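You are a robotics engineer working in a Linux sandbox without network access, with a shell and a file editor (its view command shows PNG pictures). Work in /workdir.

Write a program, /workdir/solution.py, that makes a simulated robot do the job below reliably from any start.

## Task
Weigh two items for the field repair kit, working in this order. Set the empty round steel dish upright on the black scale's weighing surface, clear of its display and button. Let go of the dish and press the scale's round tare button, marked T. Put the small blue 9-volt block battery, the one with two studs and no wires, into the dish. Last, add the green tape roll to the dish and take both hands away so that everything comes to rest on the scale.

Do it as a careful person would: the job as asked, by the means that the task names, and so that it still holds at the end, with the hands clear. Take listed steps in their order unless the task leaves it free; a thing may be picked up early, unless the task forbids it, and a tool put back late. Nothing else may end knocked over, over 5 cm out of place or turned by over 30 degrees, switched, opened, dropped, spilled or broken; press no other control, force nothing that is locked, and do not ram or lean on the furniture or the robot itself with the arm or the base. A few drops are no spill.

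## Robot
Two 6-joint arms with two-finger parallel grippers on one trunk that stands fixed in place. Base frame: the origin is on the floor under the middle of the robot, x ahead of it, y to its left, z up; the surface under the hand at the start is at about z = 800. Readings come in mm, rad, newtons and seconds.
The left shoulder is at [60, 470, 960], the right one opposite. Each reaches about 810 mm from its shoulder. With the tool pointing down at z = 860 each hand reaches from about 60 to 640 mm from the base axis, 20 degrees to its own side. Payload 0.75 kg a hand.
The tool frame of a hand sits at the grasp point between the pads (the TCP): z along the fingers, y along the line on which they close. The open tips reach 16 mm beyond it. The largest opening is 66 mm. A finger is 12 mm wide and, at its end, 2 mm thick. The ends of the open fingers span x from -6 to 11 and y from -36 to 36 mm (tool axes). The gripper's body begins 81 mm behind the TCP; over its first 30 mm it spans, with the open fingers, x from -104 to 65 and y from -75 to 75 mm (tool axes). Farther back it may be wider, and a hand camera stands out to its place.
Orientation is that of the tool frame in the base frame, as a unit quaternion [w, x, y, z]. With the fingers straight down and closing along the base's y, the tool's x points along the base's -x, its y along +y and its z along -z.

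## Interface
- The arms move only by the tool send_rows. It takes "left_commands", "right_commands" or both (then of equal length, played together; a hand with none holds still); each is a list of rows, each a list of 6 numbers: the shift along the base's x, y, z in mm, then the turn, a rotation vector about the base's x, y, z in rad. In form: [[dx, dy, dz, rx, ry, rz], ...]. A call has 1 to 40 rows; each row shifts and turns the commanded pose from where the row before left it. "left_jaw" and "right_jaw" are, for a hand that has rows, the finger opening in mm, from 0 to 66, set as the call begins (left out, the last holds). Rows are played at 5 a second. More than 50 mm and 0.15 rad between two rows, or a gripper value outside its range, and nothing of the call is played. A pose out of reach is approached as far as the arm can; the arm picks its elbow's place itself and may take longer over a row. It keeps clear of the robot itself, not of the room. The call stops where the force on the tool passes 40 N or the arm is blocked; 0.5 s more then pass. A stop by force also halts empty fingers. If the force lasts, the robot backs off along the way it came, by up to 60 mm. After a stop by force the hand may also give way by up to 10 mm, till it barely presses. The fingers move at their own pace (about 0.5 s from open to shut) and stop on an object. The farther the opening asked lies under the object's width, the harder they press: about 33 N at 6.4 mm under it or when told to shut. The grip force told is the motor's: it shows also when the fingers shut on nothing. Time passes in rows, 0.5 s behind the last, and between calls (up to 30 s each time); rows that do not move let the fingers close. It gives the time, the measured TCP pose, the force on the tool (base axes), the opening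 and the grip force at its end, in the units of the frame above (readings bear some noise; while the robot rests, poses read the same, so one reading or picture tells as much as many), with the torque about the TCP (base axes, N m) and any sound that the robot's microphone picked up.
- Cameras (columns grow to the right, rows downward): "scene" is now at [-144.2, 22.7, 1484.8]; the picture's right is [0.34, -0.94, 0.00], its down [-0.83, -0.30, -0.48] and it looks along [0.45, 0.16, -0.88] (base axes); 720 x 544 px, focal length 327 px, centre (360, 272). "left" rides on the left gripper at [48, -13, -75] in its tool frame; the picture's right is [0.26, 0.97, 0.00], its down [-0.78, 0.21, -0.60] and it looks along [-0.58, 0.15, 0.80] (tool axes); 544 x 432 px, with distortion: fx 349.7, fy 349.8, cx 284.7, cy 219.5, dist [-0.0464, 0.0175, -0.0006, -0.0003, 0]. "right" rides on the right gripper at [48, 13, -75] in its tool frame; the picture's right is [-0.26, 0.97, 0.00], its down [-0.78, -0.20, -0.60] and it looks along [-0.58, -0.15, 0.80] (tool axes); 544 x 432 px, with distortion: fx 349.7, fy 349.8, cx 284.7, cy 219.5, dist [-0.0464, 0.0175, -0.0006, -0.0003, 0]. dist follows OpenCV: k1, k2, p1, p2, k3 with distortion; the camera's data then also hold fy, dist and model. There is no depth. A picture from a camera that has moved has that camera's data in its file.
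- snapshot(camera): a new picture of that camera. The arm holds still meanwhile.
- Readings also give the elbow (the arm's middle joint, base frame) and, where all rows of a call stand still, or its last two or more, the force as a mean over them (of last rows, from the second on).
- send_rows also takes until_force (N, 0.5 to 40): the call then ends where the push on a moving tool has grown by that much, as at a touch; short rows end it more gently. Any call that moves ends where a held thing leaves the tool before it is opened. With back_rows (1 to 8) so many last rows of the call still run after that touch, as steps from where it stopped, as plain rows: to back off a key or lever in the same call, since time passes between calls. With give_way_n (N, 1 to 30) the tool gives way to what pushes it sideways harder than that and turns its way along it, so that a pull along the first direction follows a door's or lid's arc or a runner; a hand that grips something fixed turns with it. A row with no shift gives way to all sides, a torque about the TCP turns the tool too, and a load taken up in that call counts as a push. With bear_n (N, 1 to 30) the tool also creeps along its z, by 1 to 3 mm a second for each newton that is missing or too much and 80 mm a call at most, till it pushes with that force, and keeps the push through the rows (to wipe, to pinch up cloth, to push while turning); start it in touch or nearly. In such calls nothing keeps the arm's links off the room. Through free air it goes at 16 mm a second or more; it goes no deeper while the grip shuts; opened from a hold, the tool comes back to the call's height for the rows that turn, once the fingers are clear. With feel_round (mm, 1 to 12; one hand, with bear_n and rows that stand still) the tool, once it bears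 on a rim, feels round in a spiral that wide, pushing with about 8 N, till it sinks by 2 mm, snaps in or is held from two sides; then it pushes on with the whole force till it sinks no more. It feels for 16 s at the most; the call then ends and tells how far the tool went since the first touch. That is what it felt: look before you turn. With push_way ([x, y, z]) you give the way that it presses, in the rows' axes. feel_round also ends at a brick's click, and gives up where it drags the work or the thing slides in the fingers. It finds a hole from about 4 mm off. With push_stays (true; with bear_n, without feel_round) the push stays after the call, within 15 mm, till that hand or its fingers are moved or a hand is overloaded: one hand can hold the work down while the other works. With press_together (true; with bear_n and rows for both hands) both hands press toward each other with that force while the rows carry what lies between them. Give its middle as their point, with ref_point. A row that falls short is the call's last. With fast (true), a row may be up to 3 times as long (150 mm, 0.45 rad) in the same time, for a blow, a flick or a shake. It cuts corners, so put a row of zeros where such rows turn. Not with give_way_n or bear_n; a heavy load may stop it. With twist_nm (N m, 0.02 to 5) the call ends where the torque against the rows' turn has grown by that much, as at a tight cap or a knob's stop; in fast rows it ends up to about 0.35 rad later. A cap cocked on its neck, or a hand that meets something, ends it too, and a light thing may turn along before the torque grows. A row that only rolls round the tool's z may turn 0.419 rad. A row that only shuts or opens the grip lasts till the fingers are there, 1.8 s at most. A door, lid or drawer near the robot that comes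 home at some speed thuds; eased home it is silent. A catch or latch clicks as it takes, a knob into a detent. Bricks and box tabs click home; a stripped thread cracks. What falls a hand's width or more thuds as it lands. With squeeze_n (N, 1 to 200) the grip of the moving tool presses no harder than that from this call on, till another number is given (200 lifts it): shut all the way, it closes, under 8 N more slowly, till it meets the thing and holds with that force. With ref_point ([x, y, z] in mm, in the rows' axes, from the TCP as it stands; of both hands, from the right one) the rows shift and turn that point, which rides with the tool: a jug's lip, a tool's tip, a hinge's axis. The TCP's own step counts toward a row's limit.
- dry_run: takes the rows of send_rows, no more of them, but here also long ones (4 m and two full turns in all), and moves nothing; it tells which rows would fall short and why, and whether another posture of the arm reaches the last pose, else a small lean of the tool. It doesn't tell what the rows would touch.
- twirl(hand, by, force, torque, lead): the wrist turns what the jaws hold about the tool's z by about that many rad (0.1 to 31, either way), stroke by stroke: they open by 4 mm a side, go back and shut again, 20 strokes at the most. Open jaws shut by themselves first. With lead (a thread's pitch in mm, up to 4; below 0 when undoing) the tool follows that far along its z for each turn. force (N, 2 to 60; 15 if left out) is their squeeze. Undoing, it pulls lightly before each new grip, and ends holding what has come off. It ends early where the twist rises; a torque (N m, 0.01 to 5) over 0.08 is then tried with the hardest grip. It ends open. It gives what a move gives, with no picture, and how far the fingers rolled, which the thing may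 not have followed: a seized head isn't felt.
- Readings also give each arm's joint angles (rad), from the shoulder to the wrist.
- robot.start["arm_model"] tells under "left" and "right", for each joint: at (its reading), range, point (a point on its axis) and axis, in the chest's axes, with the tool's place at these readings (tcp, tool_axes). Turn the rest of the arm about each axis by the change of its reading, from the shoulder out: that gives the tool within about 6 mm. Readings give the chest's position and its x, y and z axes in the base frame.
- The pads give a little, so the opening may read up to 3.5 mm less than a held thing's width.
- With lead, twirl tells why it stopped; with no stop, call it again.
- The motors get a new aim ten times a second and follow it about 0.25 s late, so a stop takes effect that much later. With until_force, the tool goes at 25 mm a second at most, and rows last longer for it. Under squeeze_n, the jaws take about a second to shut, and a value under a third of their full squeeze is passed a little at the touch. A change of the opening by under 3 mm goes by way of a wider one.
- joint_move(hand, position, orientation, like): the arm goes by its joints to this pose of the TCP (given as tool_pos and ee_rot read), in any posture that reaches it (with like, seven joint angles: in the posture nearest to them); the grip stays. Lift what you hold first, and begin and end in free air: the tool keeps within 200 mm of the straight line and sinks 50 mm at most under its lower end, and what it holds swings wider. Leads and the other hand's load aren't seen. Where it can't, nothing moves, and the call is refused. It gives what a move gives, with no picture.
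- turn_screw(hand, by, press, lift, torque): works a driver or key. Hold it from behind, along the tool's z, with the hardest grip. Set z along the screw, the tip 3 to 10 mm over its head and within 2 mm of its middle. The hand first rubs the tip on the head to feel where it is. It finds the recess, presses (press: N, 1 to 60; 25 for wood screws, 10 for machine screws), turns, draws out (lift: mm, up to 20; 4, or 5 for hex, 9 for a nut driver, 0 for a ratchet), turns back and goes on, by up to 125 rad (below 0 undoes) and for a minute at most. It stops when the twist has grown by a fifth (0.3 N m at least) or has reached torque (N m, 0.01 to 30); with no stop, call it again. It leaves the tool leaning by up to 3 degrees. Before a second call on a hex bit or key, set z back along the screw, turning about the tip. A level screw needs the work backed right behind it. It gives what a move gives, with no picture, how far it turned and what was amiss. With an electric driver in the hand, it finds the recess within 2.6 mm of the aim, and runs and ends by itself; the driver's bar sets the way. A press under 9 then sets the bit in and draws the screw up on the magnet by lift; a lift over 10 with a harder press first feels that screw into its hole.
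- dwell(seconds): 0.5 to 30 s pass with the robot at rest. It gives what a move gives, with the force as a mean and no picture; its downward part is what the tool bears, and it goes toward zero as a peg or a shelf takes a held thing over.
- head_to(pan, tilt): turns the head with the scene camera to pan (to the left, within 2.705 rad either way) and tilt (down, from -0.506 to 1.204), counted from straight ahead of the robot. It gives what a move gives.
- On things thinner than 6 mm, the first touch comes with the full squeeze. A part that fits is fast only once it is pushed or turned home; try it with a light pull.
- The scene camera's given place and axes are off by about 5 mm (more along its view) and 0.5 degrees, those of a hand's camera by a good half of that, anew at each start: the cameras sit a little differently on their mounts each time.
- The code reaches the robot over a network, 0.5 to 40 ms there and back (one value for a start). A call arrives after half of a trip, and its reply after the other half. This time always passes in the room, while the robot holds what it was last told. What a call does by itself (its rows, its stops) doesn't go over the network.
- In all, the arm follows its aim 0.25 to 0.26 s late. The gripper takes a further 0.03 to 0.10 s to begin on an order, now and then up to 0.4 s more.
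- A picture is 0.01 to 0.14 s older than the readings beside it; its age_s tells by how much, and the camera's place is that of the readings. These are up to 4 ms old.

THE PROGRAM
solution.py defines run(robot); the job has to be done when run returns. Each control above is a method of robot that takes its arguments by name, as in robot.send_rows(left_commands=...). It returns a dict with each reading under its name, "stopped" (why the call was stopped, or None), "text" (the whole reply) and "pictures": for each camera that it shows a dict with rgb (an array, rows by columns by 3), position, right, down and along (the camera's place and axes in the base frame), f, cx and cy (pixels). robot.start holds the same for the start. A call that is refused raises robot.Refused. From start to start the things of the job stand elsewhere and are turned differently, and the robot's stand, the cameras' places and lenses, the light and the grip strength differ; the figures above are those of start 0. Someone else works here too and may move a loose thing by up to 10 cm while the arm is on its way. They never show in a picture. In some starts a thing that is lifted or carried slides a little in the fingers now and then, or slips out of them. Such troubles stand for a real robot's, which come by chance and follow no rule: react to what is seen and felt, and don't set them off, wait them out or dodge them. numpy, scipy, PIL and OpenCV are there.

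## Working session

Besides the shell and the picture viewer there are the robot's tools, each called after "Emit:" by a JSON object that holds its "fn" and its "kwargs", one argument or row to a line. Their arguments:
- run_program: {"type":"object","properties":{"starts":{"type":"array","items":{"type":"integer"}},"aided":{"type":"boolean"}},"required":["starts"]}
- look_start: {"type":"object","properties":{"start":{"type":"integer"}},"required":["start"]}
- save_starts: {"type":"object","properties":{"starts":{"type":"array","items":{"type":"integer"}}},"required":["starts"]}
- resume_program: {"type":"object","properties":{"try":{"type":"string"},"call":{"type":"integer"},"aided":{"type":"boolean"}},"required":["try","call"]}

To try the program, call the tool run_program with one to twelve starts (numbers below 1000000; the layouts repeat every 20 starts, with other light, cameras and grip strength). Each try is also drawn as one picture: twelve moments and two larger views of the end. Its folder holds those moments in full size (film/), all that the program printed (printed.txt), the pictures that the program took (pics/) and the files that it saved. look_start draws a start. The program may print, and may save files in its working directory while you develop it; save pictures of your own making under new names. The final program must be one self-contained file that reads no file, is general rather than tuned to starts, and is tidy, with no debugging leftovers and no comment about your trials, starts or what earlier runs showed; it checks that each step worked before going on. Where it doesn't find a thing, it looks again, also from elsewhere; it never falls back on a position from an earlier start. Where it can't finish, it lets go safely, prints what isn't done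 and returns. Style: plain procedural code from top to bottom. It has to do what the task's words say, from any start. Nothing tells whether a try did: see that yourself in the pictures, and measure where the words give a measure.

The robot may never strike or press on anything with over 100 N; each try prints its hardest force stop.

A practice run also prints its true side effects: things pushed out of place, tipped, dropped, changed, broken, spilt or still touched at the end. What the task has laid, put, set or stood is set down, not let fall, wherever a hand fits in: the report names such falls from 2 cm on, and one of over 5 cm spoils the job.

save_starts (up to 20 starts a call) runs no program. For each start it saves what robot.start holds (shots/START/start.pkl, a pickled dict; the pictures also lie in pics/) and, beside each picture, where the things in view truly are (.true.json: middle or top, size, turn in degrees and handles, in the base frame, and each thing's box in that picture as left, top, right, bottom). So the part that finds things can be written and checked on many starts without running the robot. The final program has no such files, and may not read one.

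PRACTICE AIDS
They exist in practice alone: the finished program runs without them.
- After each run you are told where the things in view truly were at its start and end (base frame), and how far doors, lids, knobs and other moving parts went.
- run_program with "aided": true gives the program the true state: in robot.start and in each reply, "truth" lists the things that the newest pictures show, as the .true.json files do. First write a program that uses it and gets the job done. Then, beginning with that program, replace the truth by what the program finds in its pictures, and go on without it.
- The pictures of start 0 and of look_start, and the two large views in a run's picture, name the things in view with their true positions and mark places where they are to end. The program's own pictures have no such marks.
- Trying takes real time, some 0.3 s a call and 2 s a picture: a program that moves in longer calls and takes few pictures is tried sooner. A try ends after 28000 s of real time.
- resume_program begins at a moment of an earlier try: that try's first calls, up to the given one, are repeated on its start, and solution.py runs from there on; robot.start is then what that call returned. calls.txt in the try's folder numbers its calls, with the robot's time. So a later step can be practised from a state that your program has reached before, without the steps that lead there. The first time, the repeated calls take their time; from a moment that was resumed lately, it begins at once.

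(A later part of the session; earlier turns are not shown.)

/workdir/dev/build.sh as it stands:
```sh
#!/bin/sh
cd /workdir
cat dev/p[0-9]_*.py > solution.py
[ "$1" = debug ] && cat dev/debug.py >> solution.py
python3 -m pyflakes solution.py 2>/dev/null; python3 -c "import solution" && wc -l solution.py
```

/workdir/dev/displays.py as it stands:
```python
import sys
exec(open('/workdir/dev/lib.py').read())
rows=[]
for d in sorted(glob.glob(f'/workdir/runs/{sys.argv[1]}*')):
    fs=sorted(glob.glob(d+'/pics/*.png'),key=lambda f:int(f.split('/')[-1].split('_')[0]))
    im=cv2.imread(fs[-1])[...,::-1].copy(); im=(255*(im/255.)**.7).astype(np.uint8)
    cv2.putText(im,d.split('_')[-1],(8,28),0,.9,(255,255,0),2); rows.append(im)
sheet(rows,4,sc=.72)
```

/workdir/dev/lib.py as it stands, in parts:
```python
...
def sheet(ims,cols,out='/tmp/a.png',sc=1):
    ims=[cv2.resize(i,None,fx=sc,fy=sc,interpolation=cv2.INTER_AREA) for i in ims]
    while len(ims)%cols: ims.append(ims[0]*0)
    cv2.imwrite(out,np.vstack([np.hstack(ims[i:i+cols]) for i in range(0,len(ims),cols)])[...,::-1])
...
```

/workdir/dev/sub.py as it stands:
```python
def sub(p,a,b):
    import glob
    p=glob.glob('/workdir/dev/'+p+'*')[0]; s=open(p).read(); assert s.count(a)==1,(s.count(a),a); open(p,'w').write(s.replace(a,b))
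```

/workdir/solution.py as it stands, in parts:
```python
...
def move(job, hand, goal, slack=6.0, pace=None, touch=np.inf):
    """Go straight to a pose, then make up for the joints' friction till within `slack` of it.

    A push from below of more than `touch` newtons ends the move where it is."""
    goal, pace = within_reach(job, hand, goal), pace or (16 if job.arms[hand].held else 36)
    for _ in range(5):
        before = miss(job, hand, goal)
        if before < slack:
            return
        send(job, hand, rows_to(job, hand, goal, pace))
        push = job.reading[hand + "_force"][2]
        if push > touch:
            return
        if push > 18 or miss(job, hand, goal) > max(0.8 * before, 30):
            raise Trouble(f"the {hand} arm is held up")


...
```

```bash
cd /workdir && python3 - <<'E'
exec(open('dev/sub.py').read())
sub('p4_', 'max(0.8 * before, 30)', 'max(0.8 * before, 45)')
E
sh dev/build.sh; cat dev/p2_vision.py dev/p3_scene.py; awk 'length>120' solution.py; grep -n "open(\|pickle\|truth\|debug" solution.py
```

```text
1185 solution.py
# ---------------------------------------------------------------- pictures

def make_view(picture):
    """A picture with its camera, its signals (GREY to RED_HUE) and the part that is free to use."""
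    rgb = cv2.GaussianBlur(picture["rgb"].astype(np.float32), (0, 0), 0.6)
    pale = rgb[rgb.sum(2) >= np.median(rgb.sum(2))]
    tint = np.median((pale + 1) / (pale.mean(1, keepdims=True) + 1), axis=0)
    red, green, blue = np.moveaxis(rgb / tint, 2, 0)
    grey = (red + green + blue) / 3
    light = cv2.GaussianBlur(grey, (0, 0), 6) + 12
    hues = np.array([(green - np.maximum(red, blue)) / (green + 10),
                     np.minimum(blue - red, 4 * (green - red)) / (blue + 10) * 0.6,
                     (red - green - np.abs(green - blue)) / (red + 20)]).clip(0, 0.25) * 4
    axes = np.array([picture["right"], picture["down"], picture["along"]], float).T
    return SimpleNamespace(
        pose=(np.array(picture["position"], float), turn(turn_of(axes))),
        focal=np.array([picture["f"], picture.get("fy", picture["f"])]),
        centre=np.array([picture["cx"], picture["cy"]]),
        bend=np.array(picture.get("dist", np.zeros(5)), float),
        signals=np.array([grey, *(hues * light)]),
        light=light,
        free=np.pad(np.ones(np.subtract(grey.shape, 8), np.uint8), 4))


def project(view, points):
    local = apply(inverse(view.pose), points)
    x, y = np.moveaxis(local[..., :2] / np.maximum(local[..., 2:], 1.0), -1, 0)
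    k1, k2, p1, p2 = view.bend[:4]
    r2 = np.minimum(x * x + y * y, 2.0)
    gain = 1 + k1 * r2 + k2 * r2 * r2
    bent = np.stack([x * gain + 2 * p1 * x * y + p2 * (r2 + 2 * x * x),
                     y * gain + 2 * p2 * x * y + p1 * (r2 + 2 * y * y)], -1)
    return view.centre + view.focal * bent


def sample(image, pixels):
    return map_coordinates(image, [pixels[..., 1], pixels[..., 0]], order=1, mode="nearest")


def silhouette(view, points, margin):
    """The pixels that a convex body covers, and a margin round them."""
    ahead = points[apply(inverse(view.pose), points)[:, 2] > 3]
    mask = np.zeros_like(view.free)
    if len(ahead) > 2:
        hull = cv2.convexHull(np.clip(project(view, ahead), -4000, 4000).astype(np.int32))
        cv2.fillConvexPoly(mask, hull, 1)
        cv2.polylines(mask, [hull], True, 1, 2 * margin + 1)
    return mask


def hidden(view, bodies):
    """The view without the parts that these convex bodies cover."""
    free = view.free.copy()
    for points in bodies:
        free[silhouette(view, points, 8) > 0] = 0
    return SimpleNamespace(**{**vars(view), "free": free})


def contours(thing, eye):
    """Convex point sets whose outlines show: (points, signal, sign of its fall outward or 0, count)."""
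    top, bottom = faces(thing)
    whole = np.vstack([top, bottom])
    near = np.linalg.norm(eye) < 450
    if thing.kind == "scale":
        plate = np.vstack([top, top - 4 * UP])
        return [(plate, GREY, -1, 110), (rectangle(DISPLAY_HALF, 0.5, 0) + DISPLAY, GREY, 1, 50)]
    if thing.kind == "dish":
        return [(top, GREY, 0, 140)] if near else [(top, GREY, 0, 50), (whole, GREY, 0, 30)]
    if thing.kind == "tape":
        return [(whole, GREEN_HUE, 1, 60), (circle(TAPE_CORE, np.copysign(thing.half[2], eye[2])), GREEN_HUE, -1, 50)]
    return [(whole, BLUE_HUE, 1, 80 if near else 40)]


def trace(view, thing):
    """Points along a thing's outlines as a view shows them, with their outward normals in the picture."""
    eye = apply(inverse(thing.pose), view.pose[0])
    ahead = unit(-eye)
    across = unit(np.cross(ahead, [0.6, 0.8, 0.01]))
    frame = np.array([across, np.cross(ahead, across), ahead])
    parts = []
    for points, signal, sign, count in contours(thing, eye):
        rays = (points - eye) @ frame.T
        flat = 1000 * rays[:, :2] / np.maximum(rays[:, 2:], 1.0)
        loop = cv2.convexHull(flat.astype(np.float32), returnPoints=False)[:, 0]
        loop = np.r_[loop, loop[0]]
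        length = np.r_[0, np.cumsum(np.linalg.norm(np.diff(flat[loop], axis=0), axis=1))]
        stops = (np.arange(count) + np.array([[0.3], [0.5]])) * length[-1] / count
        here, further = np.stack([np.interp(stops, length, axis) for axis in points[loop].T], -1)
        parts.append((here, further, np.full(len(here), signal), np.full(len(here), sign)))
    here, further, signal, sign = (np.concatenate(part) for part in zip(*parts))
    here, further = apply(thing.pose, here), apply(thing.pose, further)
    tangent = unit(project(view, further) - project(view, here))
    return SimpleNamespace(points=here, normals=tangent[:, ::-1] * [1, -1], signal=signal, sign=sign)


def slopes(view, blur):
    """The gradients of a view's signals, relative to the light there."""
    soft = np.array([cv2.GaussianBlur(signal, (0, 0), blur) for signal in view.signals])
    return np.stack(np.gradient(soft, axis=(2, 1)), -1) * (2.5 * blur / view.light[..., None])


def match(view, gradients, outline, shifts):
    """How well the picture shows an outline at each of these shifts, 1 at best."""
    scores = []
    for block in np.array_split(shifts, len(shifts) // 2000 + 1):
        pixels = np.rint(project(view, outline.points + block[:, None])).astype(int)
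        u, v = np.moveaxis(np.clip(pixels, 0, np.subtract(view.free.shape[::-1], 1)), -1, 0)
        slope = gradients[outline.signal, v, u]
        fall = -(slope[..., 0] * outline.normals[:, 0] + slope[..., 1] * outline.normals[:, 1])
        power = slope[..., 0] ** 2 + slope[..., 1] ** 2
        either = (2 * fall ** 2 - power) / (power + 0.08 ** 2)
        worth = np.where(outline.sign == 0, either, outline.sign * fall ** 3 / (power + 0.2 ** 2) ** 1.5)
        free = view.free[v, u]
        scores.append((worth * free).sum(1) / (0.8 * free.sum(1) + 0.2 * len(outline.sign)))
    return np.concatenate(scores)


def find_edges(view, outline, window):
    """For each outline point, the nearest clear edge along its normal and the trust it deserves."""
    pixels = project(view, outline.points)
    steps = np.arange(-window - 1, window + 1.01, 0.25)
    lines = pixels[:, None] + steps[:, None] * outline.normals[:, None]
    values = np.zeros(lines.shape[:2])
    for signal in np.unique(outline.signal):
        values[outline.signal == signal] = sample(view.signals[signal], lines[outline.signal == signal])
    fall = (values[:, :-8] - values[:, 8:]) / sample(view.light, pixels)[:, None]
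    strength = np.where(outline.sign[:, None] == 0, np.abs(fall), fall * outline.sign[:, None])
    best = np.argmax(strength * np.exp(-0.3 * (steps[4:-4] / window) ** 2), axis=1)
    rows = np.arange(len(best))
    trust = np.clip((strength[rows, best] - 0.03) / np.where(outline.sign == 0, 0.07, 0.15), 0, 1)
    trust *= (best > 0) & (best < strength.shape[1] - 1)
    shown = sample(view.free, pixels) > 0.5
    return lines[rows, best + 4], trust * shown, shown


def shifted(pose, change):
    return pose[0] + change[:3], turn(change[3:]) @ pose[1]


def fit(view, trace_at, pose, spread, start, windows):
    """Draw an outline onto the picture's edges. Its pose may change by about `spread`."""
    change, spread = np.r_[start, 0.0, 0.0, 0.0], np.array(spread, float)
    for window in windows:
        outline = trace_at(shifted(pose, change))
        edges, trust, shown = find_edges(view, outline, window)
        local = apply(inverse(shifted(pose, change)), outline.points)

        def misses(trial):
            pixels = project(view, apply(shifted(pose, trial), local))
            return ((pixels - edges) * outline.normals).sum(1)

        for _ in range(3):
            error = misses(change)
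            slope = np.array([misses(change + step) - error for step in 1e-4 * np.eye(6)]).T * 1e4
            weight = trust / (1 + (error / (0.3 * window)) ** 2)
            stiffness = slope.T @ (slope * weight[:, None]) + np.diag(spread ** -2.0)
            change -= np.linalg.solve(stiffness, slope.T @ (weight * error) + change / spread ** 2)
    quality = (trust * (np.abs(misses(change)) < 0.65 * windows[-1])).sum() / max(shown.sum(), 1)
    return SimpleNamespace(pose=shifted(pose, change), shown=shown.mean(), quality=quality)


def grid(reach, step, heights=(0.0,)):
    line = np.arange(-reach, reach + 0.01, step)
    return np.array(list(product(line, line, heights)))


def sight(view, guesses, shifts, spread, blur=2.5, windows=(6, 4, 3, 2, 2)):
    """The guess that the picture shows best at one of these shifts, fitted to the picture."""
    gradients = slopes(view, blur)
    scores = np.array([match(view, gradients, trace(view, guess), shifts) for guess in guesses])
    which, where = np.unravel_index(scores.argmax(), scores.shape)
    guess = guesses[which]
    result = fit(view, lambda pose: trace(view, moved(guess, pose)), guess.pose, spread, shifts[where], windows)
    seen = moved(guess, result.pose)
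    seen.guess, seen.score, seen.shown, seen.quality = guess, scores.max(), result.shown, result.quality
    return seen


def trace_fingers(view, tool, opening):
    """The outlines of the two fingertips, as their own hand's camera sees them."""
    points, normals = [], []
    for side in (-1, 1):
        edges = finger(side, opening, np.linspace(0, 30, 16))
        middle = project(view, apply(tool, edges[:, 8].mean(0)))
        for line in (edges[0, 1:], edges[3, 1:], np.linspace(edges[0, 0], edges[2, 0], 12)[2:-2]):
            pixels = project(view, apply(tool, line))
            normal = unit(pixels[-1] - pixels[0])[::-1] * [1, -1]
            normals += [normal * np.sign(normal @ (pixels[0] - middle))] * len(line)
            points += list(apply(tool, line))
    return SimpleNamespace(points=np.array(points), normals=np.array(normals),
                           signal=np.full(len(points), GREY), sign=np.full(len(points), -1))


def wiring(view, thing):
    """How clearly a red lead or plug shows near a thing, as it does at the battery packs; 1 at most."""
    around = silhouette(view, thing.pose[0] + circle(130, -thing.half[2]), 0) & view.free
    redness = np.sort((around * view.signals[RED_HUE] / view.light).ravel())[-2]
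    return max(redness - 0.4, 0) / 0.6


def digit_count(view, scale):
    """How many digits the scale's display shows, told from the width of its text."""
    depth, width = np.subtract(DISPLAY_HALF, 2)
    x, y = np.meshgrid(np.arange(-depth, depth, 0.25), np.arange(-width, width, 0.25), indexing="ij")
    pixels = project(view, apply(scale.pose, DISPLAY + np.stack([x, y, 0 * x], -1)))
    grey = sample(view.signals[GREY], pixels) + 1
    ink = 1 - grey / cv2.morphologyEx(grey, cv2.MORPH_CLOSE, np.ones((29, 29), np.uint8))
    columns = y[0, (ink > 0.55 * np.percentile(ink, 98)).sum(0) > 8]
    if sample(view.free, pixels).mean() < 0.9 or len(columns) < 20:
        raise Trouble("the display cannot be read")
    return round((np.ptp(columns) - 18.5) / 11)


# ---------------------------------------------------------------- finding things on the bench

def on_plane(view, pixels, height):
    rays = np.c_[(pixels - view.centre) / view.focal, np.ones(len(pixels))] @ view.pose[1].T
    return view.pose[0] + rays * ((height - view.pose[0][2]) / rays[:, 2:])


def in_range(points):
    return (np.minimum(*(apart(points, shoulder) for shoulder in SHOULDER.values())) < 760) & (points[..., 0] > 150)


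def beyond_scale(things, points):
    """The level steps from the scale's edge out to these points; zero for points over the scale."""
    scale = things["scale"]
    local = apply(inverse(scale.pose), points)
    return ((local - np.clip(local, -scale.half, scale.half)) * [1, 1, 0]) @ scale.pose[1].T


def support(things, kind, points):
    """The height of what a thing of this kind would rest on at these points."""
    heights = np.full(len(points), BENCH)
    if kind != "scale":
        heights[~beyond_scale(things, points).any(1)] = top_of(things["scale"])
    if kind in SEATS and "dish" in things:
        dish = things["dish"]
        heights[apart(points, dish.pose[0]) < DISH_FOOT] = dish.pose[0][2] - dish.half[2] + DISH_FLOOR
    return heights


def postures(things, kind, place):
    """The ways in which a loose thing can rest at this place: on any side, or propped on the scale."""
    a, b, c = HALF[kind]
    foot, headings = np.r_[place[:2], support(things, kind, place[None])], yawed(np.arange(12) * np.pi / 12)
    if kind == "battery":
        return [new_thing(kind, (foot + half[2] * UP, axes), half)
                for half in ((a, b, c), (c, a, b), (c, b, a)) for axes in headings]
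    radius, away = DISH_FOOT if kind == "dish" else a, beyond_scale(things, foot)
    ways = [new_thing(kind, (foot + c * UP, np.eye(3)))]
    if kind == "tape":
        ways += [new_thing(kind, (foot + a * UP, axes @ turn([np.pi / 2, 0, 0]))) for axes in headings]
    if 0 < np.linalg.norm(away) < radius:
        tilt = np.arctan2(top_of(things["scale"]) - BENCH, radius + np.linalg.norm(away))
        axes = turn(tilt * unit(np.cross(UP, away)))
        ways.append(new_thing(kind, (foot + (c * np.cos(tilt) + radius * np.sin(tilt)) * UP, axes)))
    return ways


def ring_places(view, things):
    """The few places where the picture looks most like the dish."""
    places = grid(1200, 5)
    places = places[in_range(places)]
    places[:, 2] = support(things, "dish", places) + HALF["dish"][2]
    middle = places.mean(0)
    scores = match(view, slopes(view, 1.2), trace(view, new_thing("dish", (middle, np.eye(3)))), places - middle)
    peaks = []
    for _ in range(5):
        peaks.append(places[scores.argmax()])
        scores[apart(places, peaks[-1]) < 25] = -1
    return peaks


def patch_places(view, things, kind):
    """The places of patches that could be the scale's display, the battery or the tape."""
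    if kind == "scale":
        grey = view.signals[GREY]
        ground = cv2.morphologyEx(grey, cv2.MORPH_OPEN, np.ones((17, 17), np.uint8))
        mask = (grey > 2 * ground + 10) & (ground < 0.4 * np.percentile(grey, 80))
        core, sizes = mask, (500, 2500)
    else:
        hue = view.signals[BLUE_HUE if kind == "battery" else GREEN_HUE] / view.light
        mask = cv2.morphologyEx((hue > 0.48).astype(np.uint8), cv2.MORPH_CLOSE, np.ones((5, 5), np.uint8))
        core, sizes = hue > 0.66, (100, 3200) if kind == "battery" else (200, 5000)
    count, labels, stats, middles = cv2.connectedComponentsWithStats(mask.astype(np.uint8))
    cored = np.bincount(labels[core], minlength=count) > 2
    places = on_plane(view, middles, support(things, kind, on_plane(view, middles, BENCH + 30))[:, None] + 18)
    depths = apply(inverse(view.pose), places)[:, 2]
    areas = stats[:, cv2.CC_STAT_AREA] * (depths / view.focal[0]) ** 2
    return places[cored & in_range(places) & (depths > 0) & (areas > sizes[0]) & (areas < sizes[1])]


def search(view, things, kind):
    """The best match for a thing in a picture of the bench, not far from where it last was."""
    least, reach = {"scale": (0.5, 9), "dish": (0.6, 9), "battery": (0.3, 18), "tape": (0.3, 21)}[kind]
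    near, best, best_merit = things.get(kind, things.get("dish")), None, 0.0
    for place in ring_places(view, things) if kind == "dish" else patch_places(view, things, kind):
        if kind in things and apart(place, things[kind].pose[0]) > 250:
            continue
        if kind == "scale":
            guesses = [new_thing(kind, (place - axes @ DISPLAY, axes)) for axes in yawed(np.arange(72) * np.pi / 36)]
        else:
            guesses = postures(things, kind, place)
        seen = sight(view, guesses, grid(reach, 2.25), (20, 20, 1e-3, 1e-5, 1e-5, 0.1), 1.2, (2, 2, 2))
        merit = seen.score - (apart(seen.pose[0], near.pose[0]) / 2000 if near else 0)
        if kind == "battery" and kind not in things:
            merit -= wiring(view, seen)
        if seen.score > least and merit > best_merit:
            best, best_merit = seen, merit
    return best


def is_bare(view, points):
    """Whether the picture shows plain, pale bench at these points."""
    pixels = project(view, points)
    grey = sample(view.signals[GREY], pixels)
    colour = max(sample(view.signals[hue] / view.light, pixels).max() for hue in (GREEN_HUE, BLUE_HUE, RED_HUE))
    return (sample(view.free, pixels).min() > 0.5 and colour < 0.5
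            and grey.min() > max(0.4 * grey.max(), 0.22 * np.percentile(view.signals[GREY], 85)))
```

Emit:
{"fn": "run_program", "kwargs": {
  "starts": [800,801,802,803,804,805,806,807,808,809]
}}

```text
start 800: the program ran to its end; ended at 338 s after 227 calls; force stops 0; side effects: none; picture: runs/040_start800/film.png
truly, at the start (base frame, mm): parts dish middle [390.0, 131.0, 821.0], turned 83.0 degrees; parts scale pan top [398.0, -100.0, 818.0], turned -90.0 degrees; parts scale tare button middle [294.0, -155.0, 819.0], slid to -0.0 (shut 0.0, open 2.0); block battery middle [377.0, 374.0, 824.0], turned 22.0 degrees; insulating tape middle [388.0, 293.0, 809.0], turned 179.0 degrees; parts scale middle [380.0, -100.0, 809.0], turned -90.0 degrees; red battery plug middle [658.0, -9.0, 846.0], turned 162.0 degrees; black pack lead middle [674.0, 48.0, 851.0]; red pack lead middle [675.0, 48.0, 852.0]; purple battery pack middle [669.0, 55.0, 843.0], turned -88.0 degrees; black sleeved pack cable middle [654.0, 88.0, 834.0]; LED strip offcut middle [644.0, 88.0, 804.0]; axle carrier middle [676.0, 57.0, 823.0], turned -89.0 degrees; clear balance plug middle [666.0, 126.0, 848.0], turned -151.0 degrees; sleeved voltage regulator middle [695.0, 55.0, 840.0], turned -90.0 degrees; red power socket middle [720.0, 82.0, 828.0], turned 66.0 degrees
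truly, at the end (base frame, mm): parts dish middle [398.0, -103.0, 839.0], turned 7.0 degrees; parts scale pan top [398.0, -100.0, 818.0], turned -90.0 degrees; parts scale tare button middle [294.0, -155.0, 819.0], slid to -0.0 (shut 0.0, open 2.0); block battery middle [421.0, -69.0, 856.0], turned -31.0 degrees; insulating tape middle [380.0, -99.0, 841.0], turned 166.0 degrees; bare spare frame middle [585.0, -554.0, 801.0], turned -70.0 degrees; bare spare frame middle [584.0, -680.0, 801.0], turned -20.0 degrees; flux brush middle [579.0, 650.0, 805.0], turned -10.0 degrees; purple pasted board middle [565.0, 765.0, 806.0], turned -98.0 degrees
truly, parts that move: parts scale tare button slides from 0 (shut) to 2 (open) mm: -0 at the start, -0 to 2 on the way, -0 at the end
Trying again, as the dish is not where it was.

start 801: the program ran to its end; ended at 367 s after 256 calls; force stops 0; side effects: none; picture: runs/040_start801/film.png
truly, at the start (base frame, mm): parts dish middle [311.0, 55.0, 821.0], turned -143.0 degrees; parts scale pan top [398.0, -150.0, 818.0], turned -90.0 degrees; parts scale tare button middle [294.0, -205.0, 819.0], slid to -0.0 (shut 0.0, open 2.0); block battery middle [348.0, 205.0, 824.0], turned -93.0 degrees; insulating tape middle [377.0, 345.0, 809.0], turned 44.0 degrees; parts scale middle [380.0, -150.0, 809.0], turned -90.0 degrees; red battery plug middle [658.0, -59.0, 846.0], turned 162.0 degrees; black pack lead middle [674.0, -2.0, 851.0]; red pack lead middle [675.0, -2.0, 852.0]; purple battery pack middle [669.0, 5.0, 843.0], turned -88.0 degrees; black sleeved pack cable middle [654.0, 38.0, 834.0]; LED strip offcut middle [644.0, 38.0, 804.0]; axle carrier middle [676.0, 7.0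, 823.0], turned -89.0 degrees; red balance lead middle [671.0, 50.0, 845.0]; clear balance plug middle [666.0, 76.0, 848.0], turned -151.0 degrees; sleeved voltage regulator middle [695.0, 5.0, 840.0], turned -90.0 degrees
truly, at the end (base frame, mm): parts dish middle [398.0, -148.0, 839.0], turned -145.0 degrees; parts scale pan top [398.0, -150.0, 818.0], turned -90.0 degrees; parts scale tare button middle [294.0, -205.0, 819.0], slid to -0.0 (shut 0.0, open 2.0); block battery middle [437.0, -128.0, 856.0], turned -149.0 degrees; insulating tape middle [383.0, -137.0, 841.0], turned -1.0 degrees; bare spare frame middle [585.0, -604.0, 801.0], turned -70.0 degrees; flux brush middle [579.0, 600.0, 805.0], turned -10.0 degrees; purple pasted board middle [565.0, 715.0, 806.0], turned -98.0 degrees; bare spare frame middle [584.0, -730.0, 801.0], turned -20.0 degrees; blue heat-proof board middle [575.0, 780.0, 802.0], turned -90.0 degrees; yellow spare pack middle [670.0, -465.0, 808.0], turned 0.0 degrees
truly, parts that move: parts scale tare button slides from 0 (shut) to 2 (open) mm: -0 at the start, -0 to 2 on the way, -0 at the end

start 802: the program ran to its end; ended at 307 s after 204 calls; force stops 0; side effects: none; picture: runs/040_start802/film.png
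truly, at the start (base frame, mm): parts dish middle [480.0, 94.0, 821.0], turned -67.0 degrees; parts scale pan top [448.0, -150.0, 818.0], turned -90.0 degrees; parts scale tare button middle [344.0, -205.0, 819.0], slid to -0.0 (shut 0.0, open 2.0); block battery middle [385.0, 300.0, 824.0], turned 96.0 degrees; insulating tape middle [528.0, 245.0, 809.0], turned -100.0 degrees; parts scale middle [430.0, -150.0, 809.0], turned -90.0 degrees
truly, at the end (base frame, mm): parts dish middle [447.0, -152.0, 839.0], turned -8.0 degrees; parts scale pan top [448.0, -150.0, 818.0], turned -90.0 degrees; parts scale tare button middle [344.0, -205.0, 819.0], slid to -0.0 (shut 0.0, open 2.0); block battery middle [477.0, -131.0, 856.0], turned 120.0 degrees; insulating tape middle [423.0, -139.0, 841.0], turned -114.0 degrees; bare spare frame middle [635.0, -604.0, 801.0], turned -70.0 degrees; flux brush middle [629.0, 600.0, 805.0], turned -10.0 degrees; purple pasted board middle [615.0, 715.0, 806.0], turned -98.0 degrees
truly, parts that move: parts scale tare button slides from 0 (shut) to 2 (open) mm: -0 at the start, -0 to 2 on the way, -0 at the end

start 803: the program ran to its end; ended at 403 s after 267 calls; force stops 0; side effects: none; picture: runs/040_start803/film.png
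truly, at the start (base frame, mm): parts dish middle [405.0, 147.0, 821.0], turned 74.0 degrees; parts scale pan top [398.0, -50.0, 818.0], turned -90.0 degrees; parts scale tare button middle [294.0, -105.0, 819.0], slid to -0.0 (shut 0.0, open 2.0); block battery middle [325.0, 417.0, 824.0], turned 27.0 degrees; insulating tape middle [409.0, 370.0, 809.0], turned 105.0 degrees; parts scale middle [380.0, -50.0, 809.0], turned -90.0 degrees; red battery plug middle [658.0, 41.0, 846.0], turned 162.0 degrees
truly, at the end (base frame, mm): parts dish middle [398.0, -53.0, 839.0], turned -1.0 degrees; parts scale pan top [398.0, -50.0, 818.0], turned -90.0 degrees; parts scale tare button middle [294.0, -105.0, 819.0], slid to -0.0 (shut 0.0, open 2.0); block battery middle [379.0, -22.0, 856.0], turned -61.0 degrees; insulating tape middle [411.0, -76.0, 841.0], turned 56.0 degrees; bare spare frame middle [585.0, -504.0, 801.0], turned -70.0 degrees; bare spare frame middle [584.0, -630.0, 801.0], turned -20.0 degrees; flux brush middle [580.0, 700.0, 805.0], turned -10.0 degrees; purple pasted board middle [565.0, 815.0, 806.0], turned -98.0 degrees
truly, parts that move: parts scale tare button slides from 0 (shut) to 2 (open) mm: -0 at the start, -0 to 2 on the way, -0 at the end
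Trying again, as the tape is not where it was.

start 804: the program ran to its end; ended at 323 s after 205 calls; force stops 0; side effects: none; picture: runs/040_start804/film.png
truly, at the start (base frame, mm): parts dish middle [287.0, 84.0, 821.0], turned -93.0 degrees; parts scale pan top [398.0, -150.0, 818.0], turned -90.0 degrees; parts scale tare button middle [294.0, -205.0, 819.0], slid to -0.0 (shut 0.0, open 2.0); block battery middle [372.0, 213.0, 824.0], turned -163.0 degrees; insulating tape middle [413.0, 311.0, 809.0], turned 74.0 degrees; parts scale middle [380.0, -150.0, 809.0], turned -90.0 degrees; red battery plug middle [658.0, -59.0, 846.0], turned 162.0 degrees; black pack lead middle [674.0, -2.0, 851.0]; red pack lead middle [675.0, -2.0, 852.0]; purple battery pack middle [669.0, 5.0, 843.0], turned -88.0 degrees; black sleeved pack cable middle [654.0, 38.0, 834.0]; LED strip offcut middle [644.0, 38.0, 804.0]; axle carrier middle [676.0, 7.0, 823.0], turned -89.0 degrees; red balance lead middle [671.0, 50.0, 845.0]; sleeved voltage regulator middle [695.0, 5.0, 840.0], turned -90.0 degrees; clear balance plug middle [666.0, 76.0, 848.0], turned -151.0 degrees
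truly, at the end (base frame, mm): parts dish middle [397.0, -148.0, 839.0], turned -147.0 degrees; parts scale pan top [398.0, -150.0, 818.0], turned -90.0 degrees; parts scale tare button middle [294.0, -205.0, 819.0], slid to -0.0 (shut 0.0, open 2.0); block battery middle [433.0, -126.0, 856.0], turned 29.0 degrees; insulating tape middle [382.0, -136.0, 841.0], turned 31.0 degrees; bare spare frame middle [585.0, -604.0, 801.0], turned -70.0 degrees; flux brush middle [579.0, 600.0, 805.0], turned -10.0 degrees; purple pasted board middle [565.0, 715.0, 806.0], turned -98.0 degrees; bare spare frame middle [584.0, -730.0, 801.0], turned -20.0 degrees; blue heat-proof board middle [575.0, 780.0, 802.0], turned -90.0 degrees; yellow spare pack middle [670.0, -465.0, 808.0], turned 0.0 degrees; green power board middle [575.0, 820.0, 809.0], turned -84.0 degrees
truly, parts that move: parts scale tare button slides from 0 (shut) to 2 (open) mm: -0 at the start, -0 to 2 on the way, -0 at the end

start 805: the program ran to its end; ended at 311 s after 205 calls; force stops 0; side effects: none; picture: runs/040_start805/film.png
truly, at the start (base frame, mm): parts dish middle [351.0, 44.0, 821.0], turned -15.0 degrees; parts scale pan top [398.0, -150.0, 818.0], turned -90.0 degrees; parts scale tare button middle [294.0, -205.0, 819.0], slid to -0.0 (shut 0.0, open 2.0); block battery middle [354.0, 343.0, 824.0], turned 56.0 degrees; insulating tape middle [435.0, 253.0, 809.0], turned -72.0 degrees; parts scale middle [380.0, -150.0, 809.0], turned -90.0 degrees; clear balance plug middle [666.0, 76.0, 848.0], turned -151.0 degrees; black sleeved pack cable middle [654.0, 37.0, 834.0]; red balance lead middle [671.0, 50.0, 845.0]; LED strip offcut middle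 [644.0, 38.0, 804.0]; purple battery pack middle [669.0, 4.0, 843.0], turned -88.0 degrees; black pack lead middle [674.0, -3.0, 851.0]; red pack lead middle [675.0, -3.0, 852.0]; axle carrier middle [676.0, 7.0, 823.0], turned -89.0 degrees; red battery plug middle [658.0, -59.0, 846.0], turned 162.0 degrees
truly, at the end (base frame, mm): parts dish middle [398.0, -148.0, 839.0], turned -68.0 degrees; parts scale pan top [398.0, -150.0, 818.0], turned -90.0 degrees; parts scale tare button middle [294.0, -205.0, 819.0], slid to -0.0 (shut 0.0, open 2.0); block battery middle [362.0, -164.0, 856.0], turned 31.0 degrees; insulating tape middle [416.0, -132.0, 841.0], turned -144.0 degrees; bare spare frame middle [585.0, -604.0, 801.0], turned -70.0 degrees; flux brush middle [580.0, 600.0, 805.0], turned -10.0 degrees; purple pasted board middle [565.0, 715.0, 806.0], turned -98.0 degrees; bare spare frame middle [584.0, -730.0, 801.0], turned -20.0 degrees; blue heat-proof board middle [575.0, 780.0, 802.0], turned -90.0 degrees
truly, parts that move: parts scale tare button slides from 0 (shut) to 2 (open) mm: -0 at the start, -0 to 2 on the way, -0 at the end

start 806: the program ran to its end; ended at 344 s after 232 calls; force stops 0; side effects: none; picture: runs/040_start806/film.png
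truly, at the start (base frame, mm): parts dish middle [428.0, 184.0, 821.0], turned 93.0 degrees; parts scale pan top [448.0, -50.0, 818.0], turned -90.0 degrees; parts scale tare button middle [344.0, -105.0, 819.0], slid to -0.0 (shut 0.0, open 2.0); block battery middle [314.0, 186.0, 824.0], turned -1.0 degrees; insulating tape middle [488.0, 409.0, 809.0], turned -59.0 degrees; parts scale middle [430.0, -50.0, 809.0], turned -90.0 degrees; red battery plug middle [708.0, 41.0, 846.0], turned 162.0 degrees; M3 screw middle [615.0, 586.0, 803.0], turned -160.0 degrees; black pack lead middle [724.0, 97.0, 851.0]; red pack lead middle [725.0, 97.0, 852.0]; purple battery pack middle [719.0, 104.0, 843.0], turned -88.0 degrees; LED strip offcut middle [694.0, 138.0, 804.0]; axle carrier middle [726.0, 107.0, 823.0], turned -89.0 degrees
truly, at the end (base frame, mm): parts dish middle [447.0, -54.0, 839.0], turned 16.0 degrees; parts scale pan top [448.0, -50.0, 818.0], turned -90.0 degrees; block battery middle [428.0, -20.0, 856.0], turned -62.0 degrees; insulating tape middle [451.0, -74.0, 841.0], turned -125.0 degrees; bare spare frame middle [635.0, -504.0, 801.0], turned -70.0 degrees; bare spare frame middle [634.0, -630.0, 801.0], turned -20.0 degrees; flux brush middle [630.0, 700.0, 805.0], turned -10.0 degrees
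truly, parts that move: parts scale tare button slides from 0 (shut) to 2 (open) mm: -0 at the start, -0 to 2 on the way, -0 at the end

start 807: the program ran to its end; ended at 332 s after 219 calls; force stops 0; side effects: none; picture: runs/040_start807/film.png
truly, at the start (base frame, mm): parts dish middle [380.0, 95.0, 821.0], turned -90.0 degrees; parts scale pan top [398.0, -100.0, 818.0], turned -90.0 degrees; parts scale tare button middle [294.0, -155.0, 819.0], slid to -0.0 (shut 0.0, open 2.0); block battery middle [256.0, 173.0, 824.0], turned -124.0 degrees; insulating tape middle [354.0, 254.0, 809.0], turned 92.0 degrees; parts scale middle [380.0, -100.0, 809.0], turned -90.0 degrees; red battery plug middle [658.0, -9.0, 846.0], turned 162.0 degrees; clear balance plug middle [666.0, 126.0, 848.0], turned -151.0 degrees; black pack lead middle [674.0, 47.0, 851.0]; red pack lead middle [675.0, 47.0, 852.0]; purple battery pack middle [669.0, 54.0, 843.0], turned -88.0 degrees; axle carrier middle [676.0, 57.0, 823.0], turned -89.0 degrees; LED strip offcut middle [644.0, 88.0, 804.0]; sleeved voltage regulator middle [695.0, 55.0, 840.0], turned -90.0 degrees; red encoder power wire middle [738.0, 303.0, 814.0]; black encoder power wire middle [741.0, 308.0, 812.0]
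truly, at the end (base frame, mm): parts dish middle [396.0, -100.0, 839.0], turned -146.0 degrees; parts scale pan top [398.0, -101.0, 818.0], turned -89.0 degrees; parts scale tare button middle [295.0, -157.0, 819.0], slid to -0.0 (shut 0.0, open 2.0); block battery middle [374.0, -135.0, 856.0], turned -119.0 degrees; insulating tape middle [396.0, -77.0, 841.0], turned 76.0 degrees; bare spare frame middle [585.0, -554.0, 801.0], turned -70.0 degrees; flux brush middle [580.0, 650.0, 805.0], turned -10.0 degrees; bare spare frame middle [584.0, -680.0, 801.0], turned -20.0 degrees; purple pasted board middle [565.0, 765.0, 806.0], turned -98.0 degrees
truly, parts that move: parts scale tare button slides from 0 (shut) to 2 (open) mm: -0 at the start, -0 to 2 on the way, -0 at the end
Trying again, as the dish is not where it was.

start 808: the program ran to its end; ended at 323 s after 200 calls; force stops 0; side effects: none; picture: runs/040_start808/film.png
truly, at the start (base frame, mm): parts dish middle [400.0, 110.0, 821.0], turned 150.0 degrees; parts scale pan top [398.0, -100.0, 818.0], turned -90.0 degrees; parts scale tare button middle [294.0, -155.0, 819.0], slid to -0.0 (shut 0.0, open 2.0); block battery middle [420.0, 340.0, 824.0], turned -157.0 degrees; insulating tape middle [335.0, 290.0, 809.0], turned 44.0 degrees; parts scale middle [380.0, -100.0, 809.0], turned -90.0 degrees; red battery plug middle [658.0, -9.0, 846.0], turned 162.0 degrees; black pack lead middle [674.0, 47.0, 851.0]; red pack lead middle [675.0, 47.0, 852.0]; purple battery pack middle [669.0, 54.0, 843.0], turned -88.0 degrees; LED strip offcut middle [644.0, 88.0, 804.0]; axle carrier middle [676.0, 57.0, 823.0], turned -89.0 degrees; sleeved voltage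 regulator middle [695.0, 55.0, 840.0], turned -90.0 degrees; clear balance plug middle [666.0, 126.0, 848.0], turned -151.0 degrees; red power socket middle [720.0, 82.0, 828.0], turned 66.0 degrees
truly, at the end (base frame, mm): parts dish middle [396.0, -97.0, 839.0], turned -168.0 degrees; parts scale pan top [398.0, -100.0, 818.0], turned -90.0 degrees; parts scale tare button middle [294.0, -155.0, 819.0], slid to -0.0 (shut 0.0, open 2.0); block battery middle [411.0, -64.0, 856.0], turned 151.0 degrees; insulating tape middle [397.0, -117.0, 841.0], turned -47.0 degrees; bare spare frame middle [585.0, -554.0, 801.0], turned -70.0 degrees; flux brush middle [580.0, 650.0, 805.0], turned -10.0 degrees; bare spare frame middle [584.0, -680.0, 801.0], turned -20.0 degrees; purple pasted board middle [565.0, 765.0, 806.0], turned -98.0 degrees; blue heat-proof board middle [575.0, 830.0, 802.0], turned -90.0 degrees
truly, parts that move: parts scale tare button slides from 0 (shut) to 2 (open) mm: -0 at the start, -0 to 1.5 on the way, -0 at the end

start 809: the program ran to its end; ended at 319 s after 210 calls; force stops 0; side effects: none; picture: runs/040_start809/film.png
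truly, at the start (base frame, mm): parts dish middle [439.0, 149.0, 821.0], turned 104.0 degrees; parts scale pan top [398.0, -50.0, 818.0], turned -90.0 degrees; parts scale tare button middle [294.0, -105.0, 819.0], slid to -0.0 (shut 0.0, open 2.0); block battery middle [395.0, 275.0, 824.0], turned 41.0 degrees; insulating tape middle [375.0, 373.0, 809.0], turned -128.0 degrees; parts scale middle [380.0, -50.0, 809.0], turned -90.0 degrees; red battery plug middle [658.0, 41.0, 846.0], turned 162.0 degrees; black pack lead middle [674.0, 97.0, 851.0]; purple battery pack middle [669.0, 104.0, 843.0], turned -88.0 degrees; red pack lead middle [675.0, 97.0, 852.0]; black sleeved pack cable middle [654.0, 137.0, 834.0]; LED strip offcut middle [644.0, 138.0, 804.0]; axle carrier middle [676.0, 107.0, 823.0], turned -89.0 degrees; red balance lead middle [671.0, 150.0, 845.0]
truly, at the end (base frame, mm): parts dish middle [399.0, -52.0, 839.0], turned 126.0 degrees; parts scale pan top [398.0, -50.0, 818.0], turned -90.0 degrees; parts scale tare button middle [294.0, -105.0, 819.0], slid to -0.0 (shut 0.0, open 2.0); block battery middle [378.0, -19.0, 856.0], turned -61.0 degrees; insulating tape middle [420.0, -69.0, 841.0], turned 172.0 degrees; bare spare frame middle [585.0, -504.0, 801.0], turned -70.0 degrees; bare spare frame middle [584.0, -630.0, 801.0], turned -20.0 degrees; flux brush middle [580.0, 700.0, 805.0], turned -10.0 degrees; purple pasted board middle [565.0, 815.0, 806.0], turned -98.0 degrees
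truly, parts that move: parts scale tare button slides from 0 (shut) to 2 (open) mm: -0 at the start, -0 to 2 on the way, -0 at the end
```

```bash
cd /workdir && python3 dev/displays.py 040; for s in 800 803 807; do echo == $s; cat runs/040_start$s/printed.txt; ls runs/040_start$s/pics | tr '\n' ' '; done; head -30 runs/040_start807/calls.txt; cat dev/allpics.py
```

```text
== 800
Trying again, as the dish is not where it was.
000_left.json 000_left.png 000_right.json 000_right.png 000_scene.json 000_scene.png 002_left.json 002_left.png 005_right.json 005_right.png 007_scene.json 007_scene.png 010_left.json 010_left.png 012_left.json 012_left.png 019_left.json 019_left.png 026_scene.json 026_scene.png 029_left.json 029_left.png 031_left.json 031_left.png 037_left.json 037_left.png 049_left.json 049_left.png 052_left.json 052_left.png 073_scene.json 073_scene.png 076_right.json 076_right.png 080_right.json 080_right.png 097_scene.json 097_scene.png 100_right.json 100_right.png 104_left.json 104_left.png 106_left.json 106_left.png 111_left.json 111_left.png 123_left.json 123_left.png 126_left.json 126_left.png 130_left.json 130_left.png 142_scene.json 142_scene.png 144_right.json 144_right.png 147_right.json 147_right.png 152_right.json 152_right.png 161_right.json 161_right.png 164_right.json 164_right.png 179_scene.json 179_scene.png 181_right.json 181_right.png 185_left.json 185_left.png 187_left.json 187_left.png 194_left.json 194_left.png 202_left.json 202_left.png 205_left.json 205_left.png 218_scene.json 218_scene.png 220_right.json 220_right.png 222_right.json 222_right.png 228_right.json 228_right.png 239_right.json 239_right.png 244_right.json 244_right.png 257_scene.json 257_scene.png 259_right.json 259_right.png == 803
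Trying again, as the tape is not where it was.
000_left.json 000_left.png 000_right.json 000_right.png 000_scene.json 000_scene.png 002_left.json 002_left.png 005_right.json 005_right.png 007_scene.json 007_scene.png 010_left.json 010_left.png 012_left.json 012_left.png 019_left.json 019_left.png 033_left.json 033_left.png 038_left.json 038_left.png 050_scene.json 050_scene.png 053_right.json 053_right.png 056_right.json 056_right.png 063_right.json 063_right.png 074_right.json 074_right.png 079_right.json 079_right.png 092_scene.json 092_scene.png 095_right.json 095_right.png 098_right.json 098_right.png 107_right.json 107_right.png 123_right.json 123_right.png 126_right.json 126_right.png 141_scene.json 141_scene.png 143_right.json 143_right.png 148_right.json 148_right.png 159_scene.json 159_scene.png 161_right.json 161_right.png 165_left.json 165_left.png 167_left.json 167_left.png 172_left.json 172_left.png 174_left.json 174_left.png 181_left.json 181_left.png 187_left.json 187_left.png 190_left.json 190_left.png 204_scene.json 204_scene.png 206_right.json 206_right.png 210_left.json 210_left.png 212_left.json 212_left.png 217_left.json 217_left.png 224_scene.json 224_scene.png 226_right.json 226_right.png 230_left.json 230_left.png 232_left.json 232_left.png 238_left.json 238_left.png 239_left.json 239_left.png 248_left.json 248_left.png 251_left.json 251_left.png 263_scene.json 263_scene.png 265_right.json 265_right.png 267_right.json 267_right.png 274_right.json 274_right.png 283_right.json 283_right.png 288_right.json 288_right.png 299_scene.json 299_scene.png 301_right.json 301_right.png == 807
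Trying again, as the dish is not where it was.
000_left.json 000_left.png 000_right.json 000_right.png 000_scene.json 000_scene.png 002_left.json 002_left.png 005_right.json 005_right.png 007_scene.json 007_scene.png 010_right.json 010_right.png 012_right.json 012_right.png 018_right.json 018_right.png 027_scene.json 027_scene.png 030_right.json 030_right.png 032_right.json 032_right.png 038_right.json 038_right.png 049_right.json 049_right.png 052_right.json 052_right.png 068_scene.json 068_scene.png 071_right.json 071_right.png 074_right.json 074_right.png 086_scene.json 086_scene.png 089_right.json 089_right.png 093_left.json 093_left.png 095_left.json 095_left.png 102_left.json 102_left.png 113_left.json 113_left.png 116_left.json 116_left.png 128_scene.json 128_scene.png 130_right.json 130_right.png 133_right.json 133_right.png 137_right.json 137_right.png 151_right.json 151_right.png 158_right.json 158_right.png 170_scene.json 170_scene.png 172_right.json 172_right.png 176_left.json 176_left.png 178_left.json 178_left.png 184_left.json 184_left.png 196_left.json 196_left.png 200_left.json 200_left.png 212_scene.json 212_scene.png 214_right.json 214_right.png 216_right.json 216_right.png 222_right.json 222_right.png 231_right.json 231_right.png 238_right.json 238_right.png 249_scene.json 249_scene.png 251_right.json 251_right.png 1 2.2 s send_rows
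2 2.2 s snapshot
3 5.8 s send_rows
4 5.9 s snapshot
5 7.2 s head_to
6 7.2 s snapshot
7 20.4 s send_rows
8 20.4 s snapshot
9 25.3 s send_rows
10 25.3 s snapshot
11 26.8 s send_rows
12 28.3 s send_rows
13 29.3 s send_rows
14 30.0 s send_rows
15 30.0 s snapshot
16 31.2 s send_rows
17 31.9 s send_rows
18 36.9 s send_rows
19 37.6 s send_rows
20 39.2 s send_rows
21 40.2 s head_to
22 40.2 s snapshot
23 47.6 s send_rows
24 47.6 s snapshot
25 51.5 s send_rows
26 51.5 s snapshot
27 53.0 s send_rows
28 54.5 s send_rows
29 55.3 s send_rows
30 56.1 s send_rows
import sys
exec(open('/workdir/dev/lib.py').read())
rows=[]
d=glob.glob(f'/workdir/runs/{sys.argv[1]}*')[0]; a,b=int(sys.argv[2]),int(sys.argv[3])
fs=sorted(glob.glob(f'{d}/pics/*.png'),key=lambda f:int(f.split('/')[-1].split('_')[0]))
for f in fs[a:b]:
    im=cv2.imread(f)[...,::-1]
    if 'scene' in f: im=im[130:400,200:540]
    im=cv2.resize(im,(544,432)).copy(); im=(255*(im/255.)**.7).astype(np.uint8)
    cv2.putText(im,f.split('/')[-1][:-4],(8,40),0,1.4,(255,255,0),3); rows.append(im)
sheet(rows,7,out=sys.argv[4],sc=.42)
```

View /tmp/a.png

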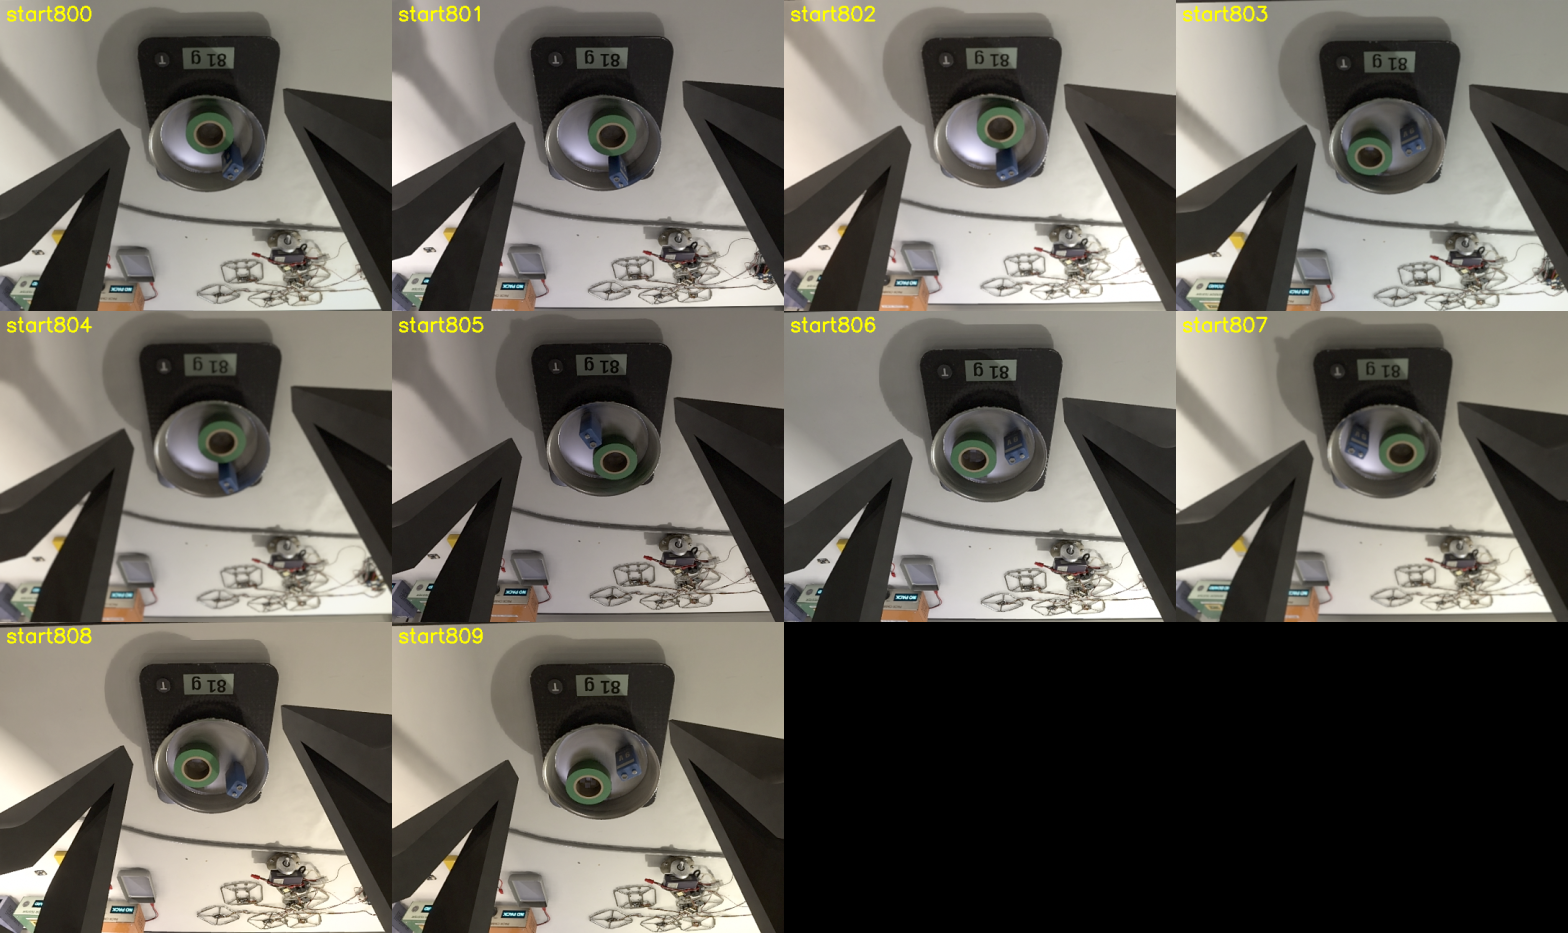

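```bash
cd /workdir && cat > dev/some.py <<'E'
import sys
exec(open('/workdir/dev/lib.py').read())
rows=[]
for spec in sys.argv[2:]:
    run,names=spec.split(':')
    for n in names.split(','):
        f=glob.glob(f'/workdir/runs/{run}/pics/{n}_*.png')[0]
        im=cv2.imread(f)[...,::-1]
        if 'scene' in f: im=im[130:400,200:540]
        im=cv2.resize(im,(544,432)).copy(); im=(255*(im/255.)**.7).astype(np.uint8)
        cv2.putText(im,run[9:]+' '+f.split('/')[-1][:-4],(8,40),0,1.2,(255,255,0),3); rows.append(im)
sheet(rows,int(sys.argv[1]),out='/tmp/b.png',sc=.55)
E
python3 dev/some.py 5 040_start800:007,012,019,026,037 040_start803:204,212,217,224,238 040_start807:007,012,018,027,038 040_start807:049,052,068,071,074 040_start807:086,128,170,212,249
```

```text
(no output)
```

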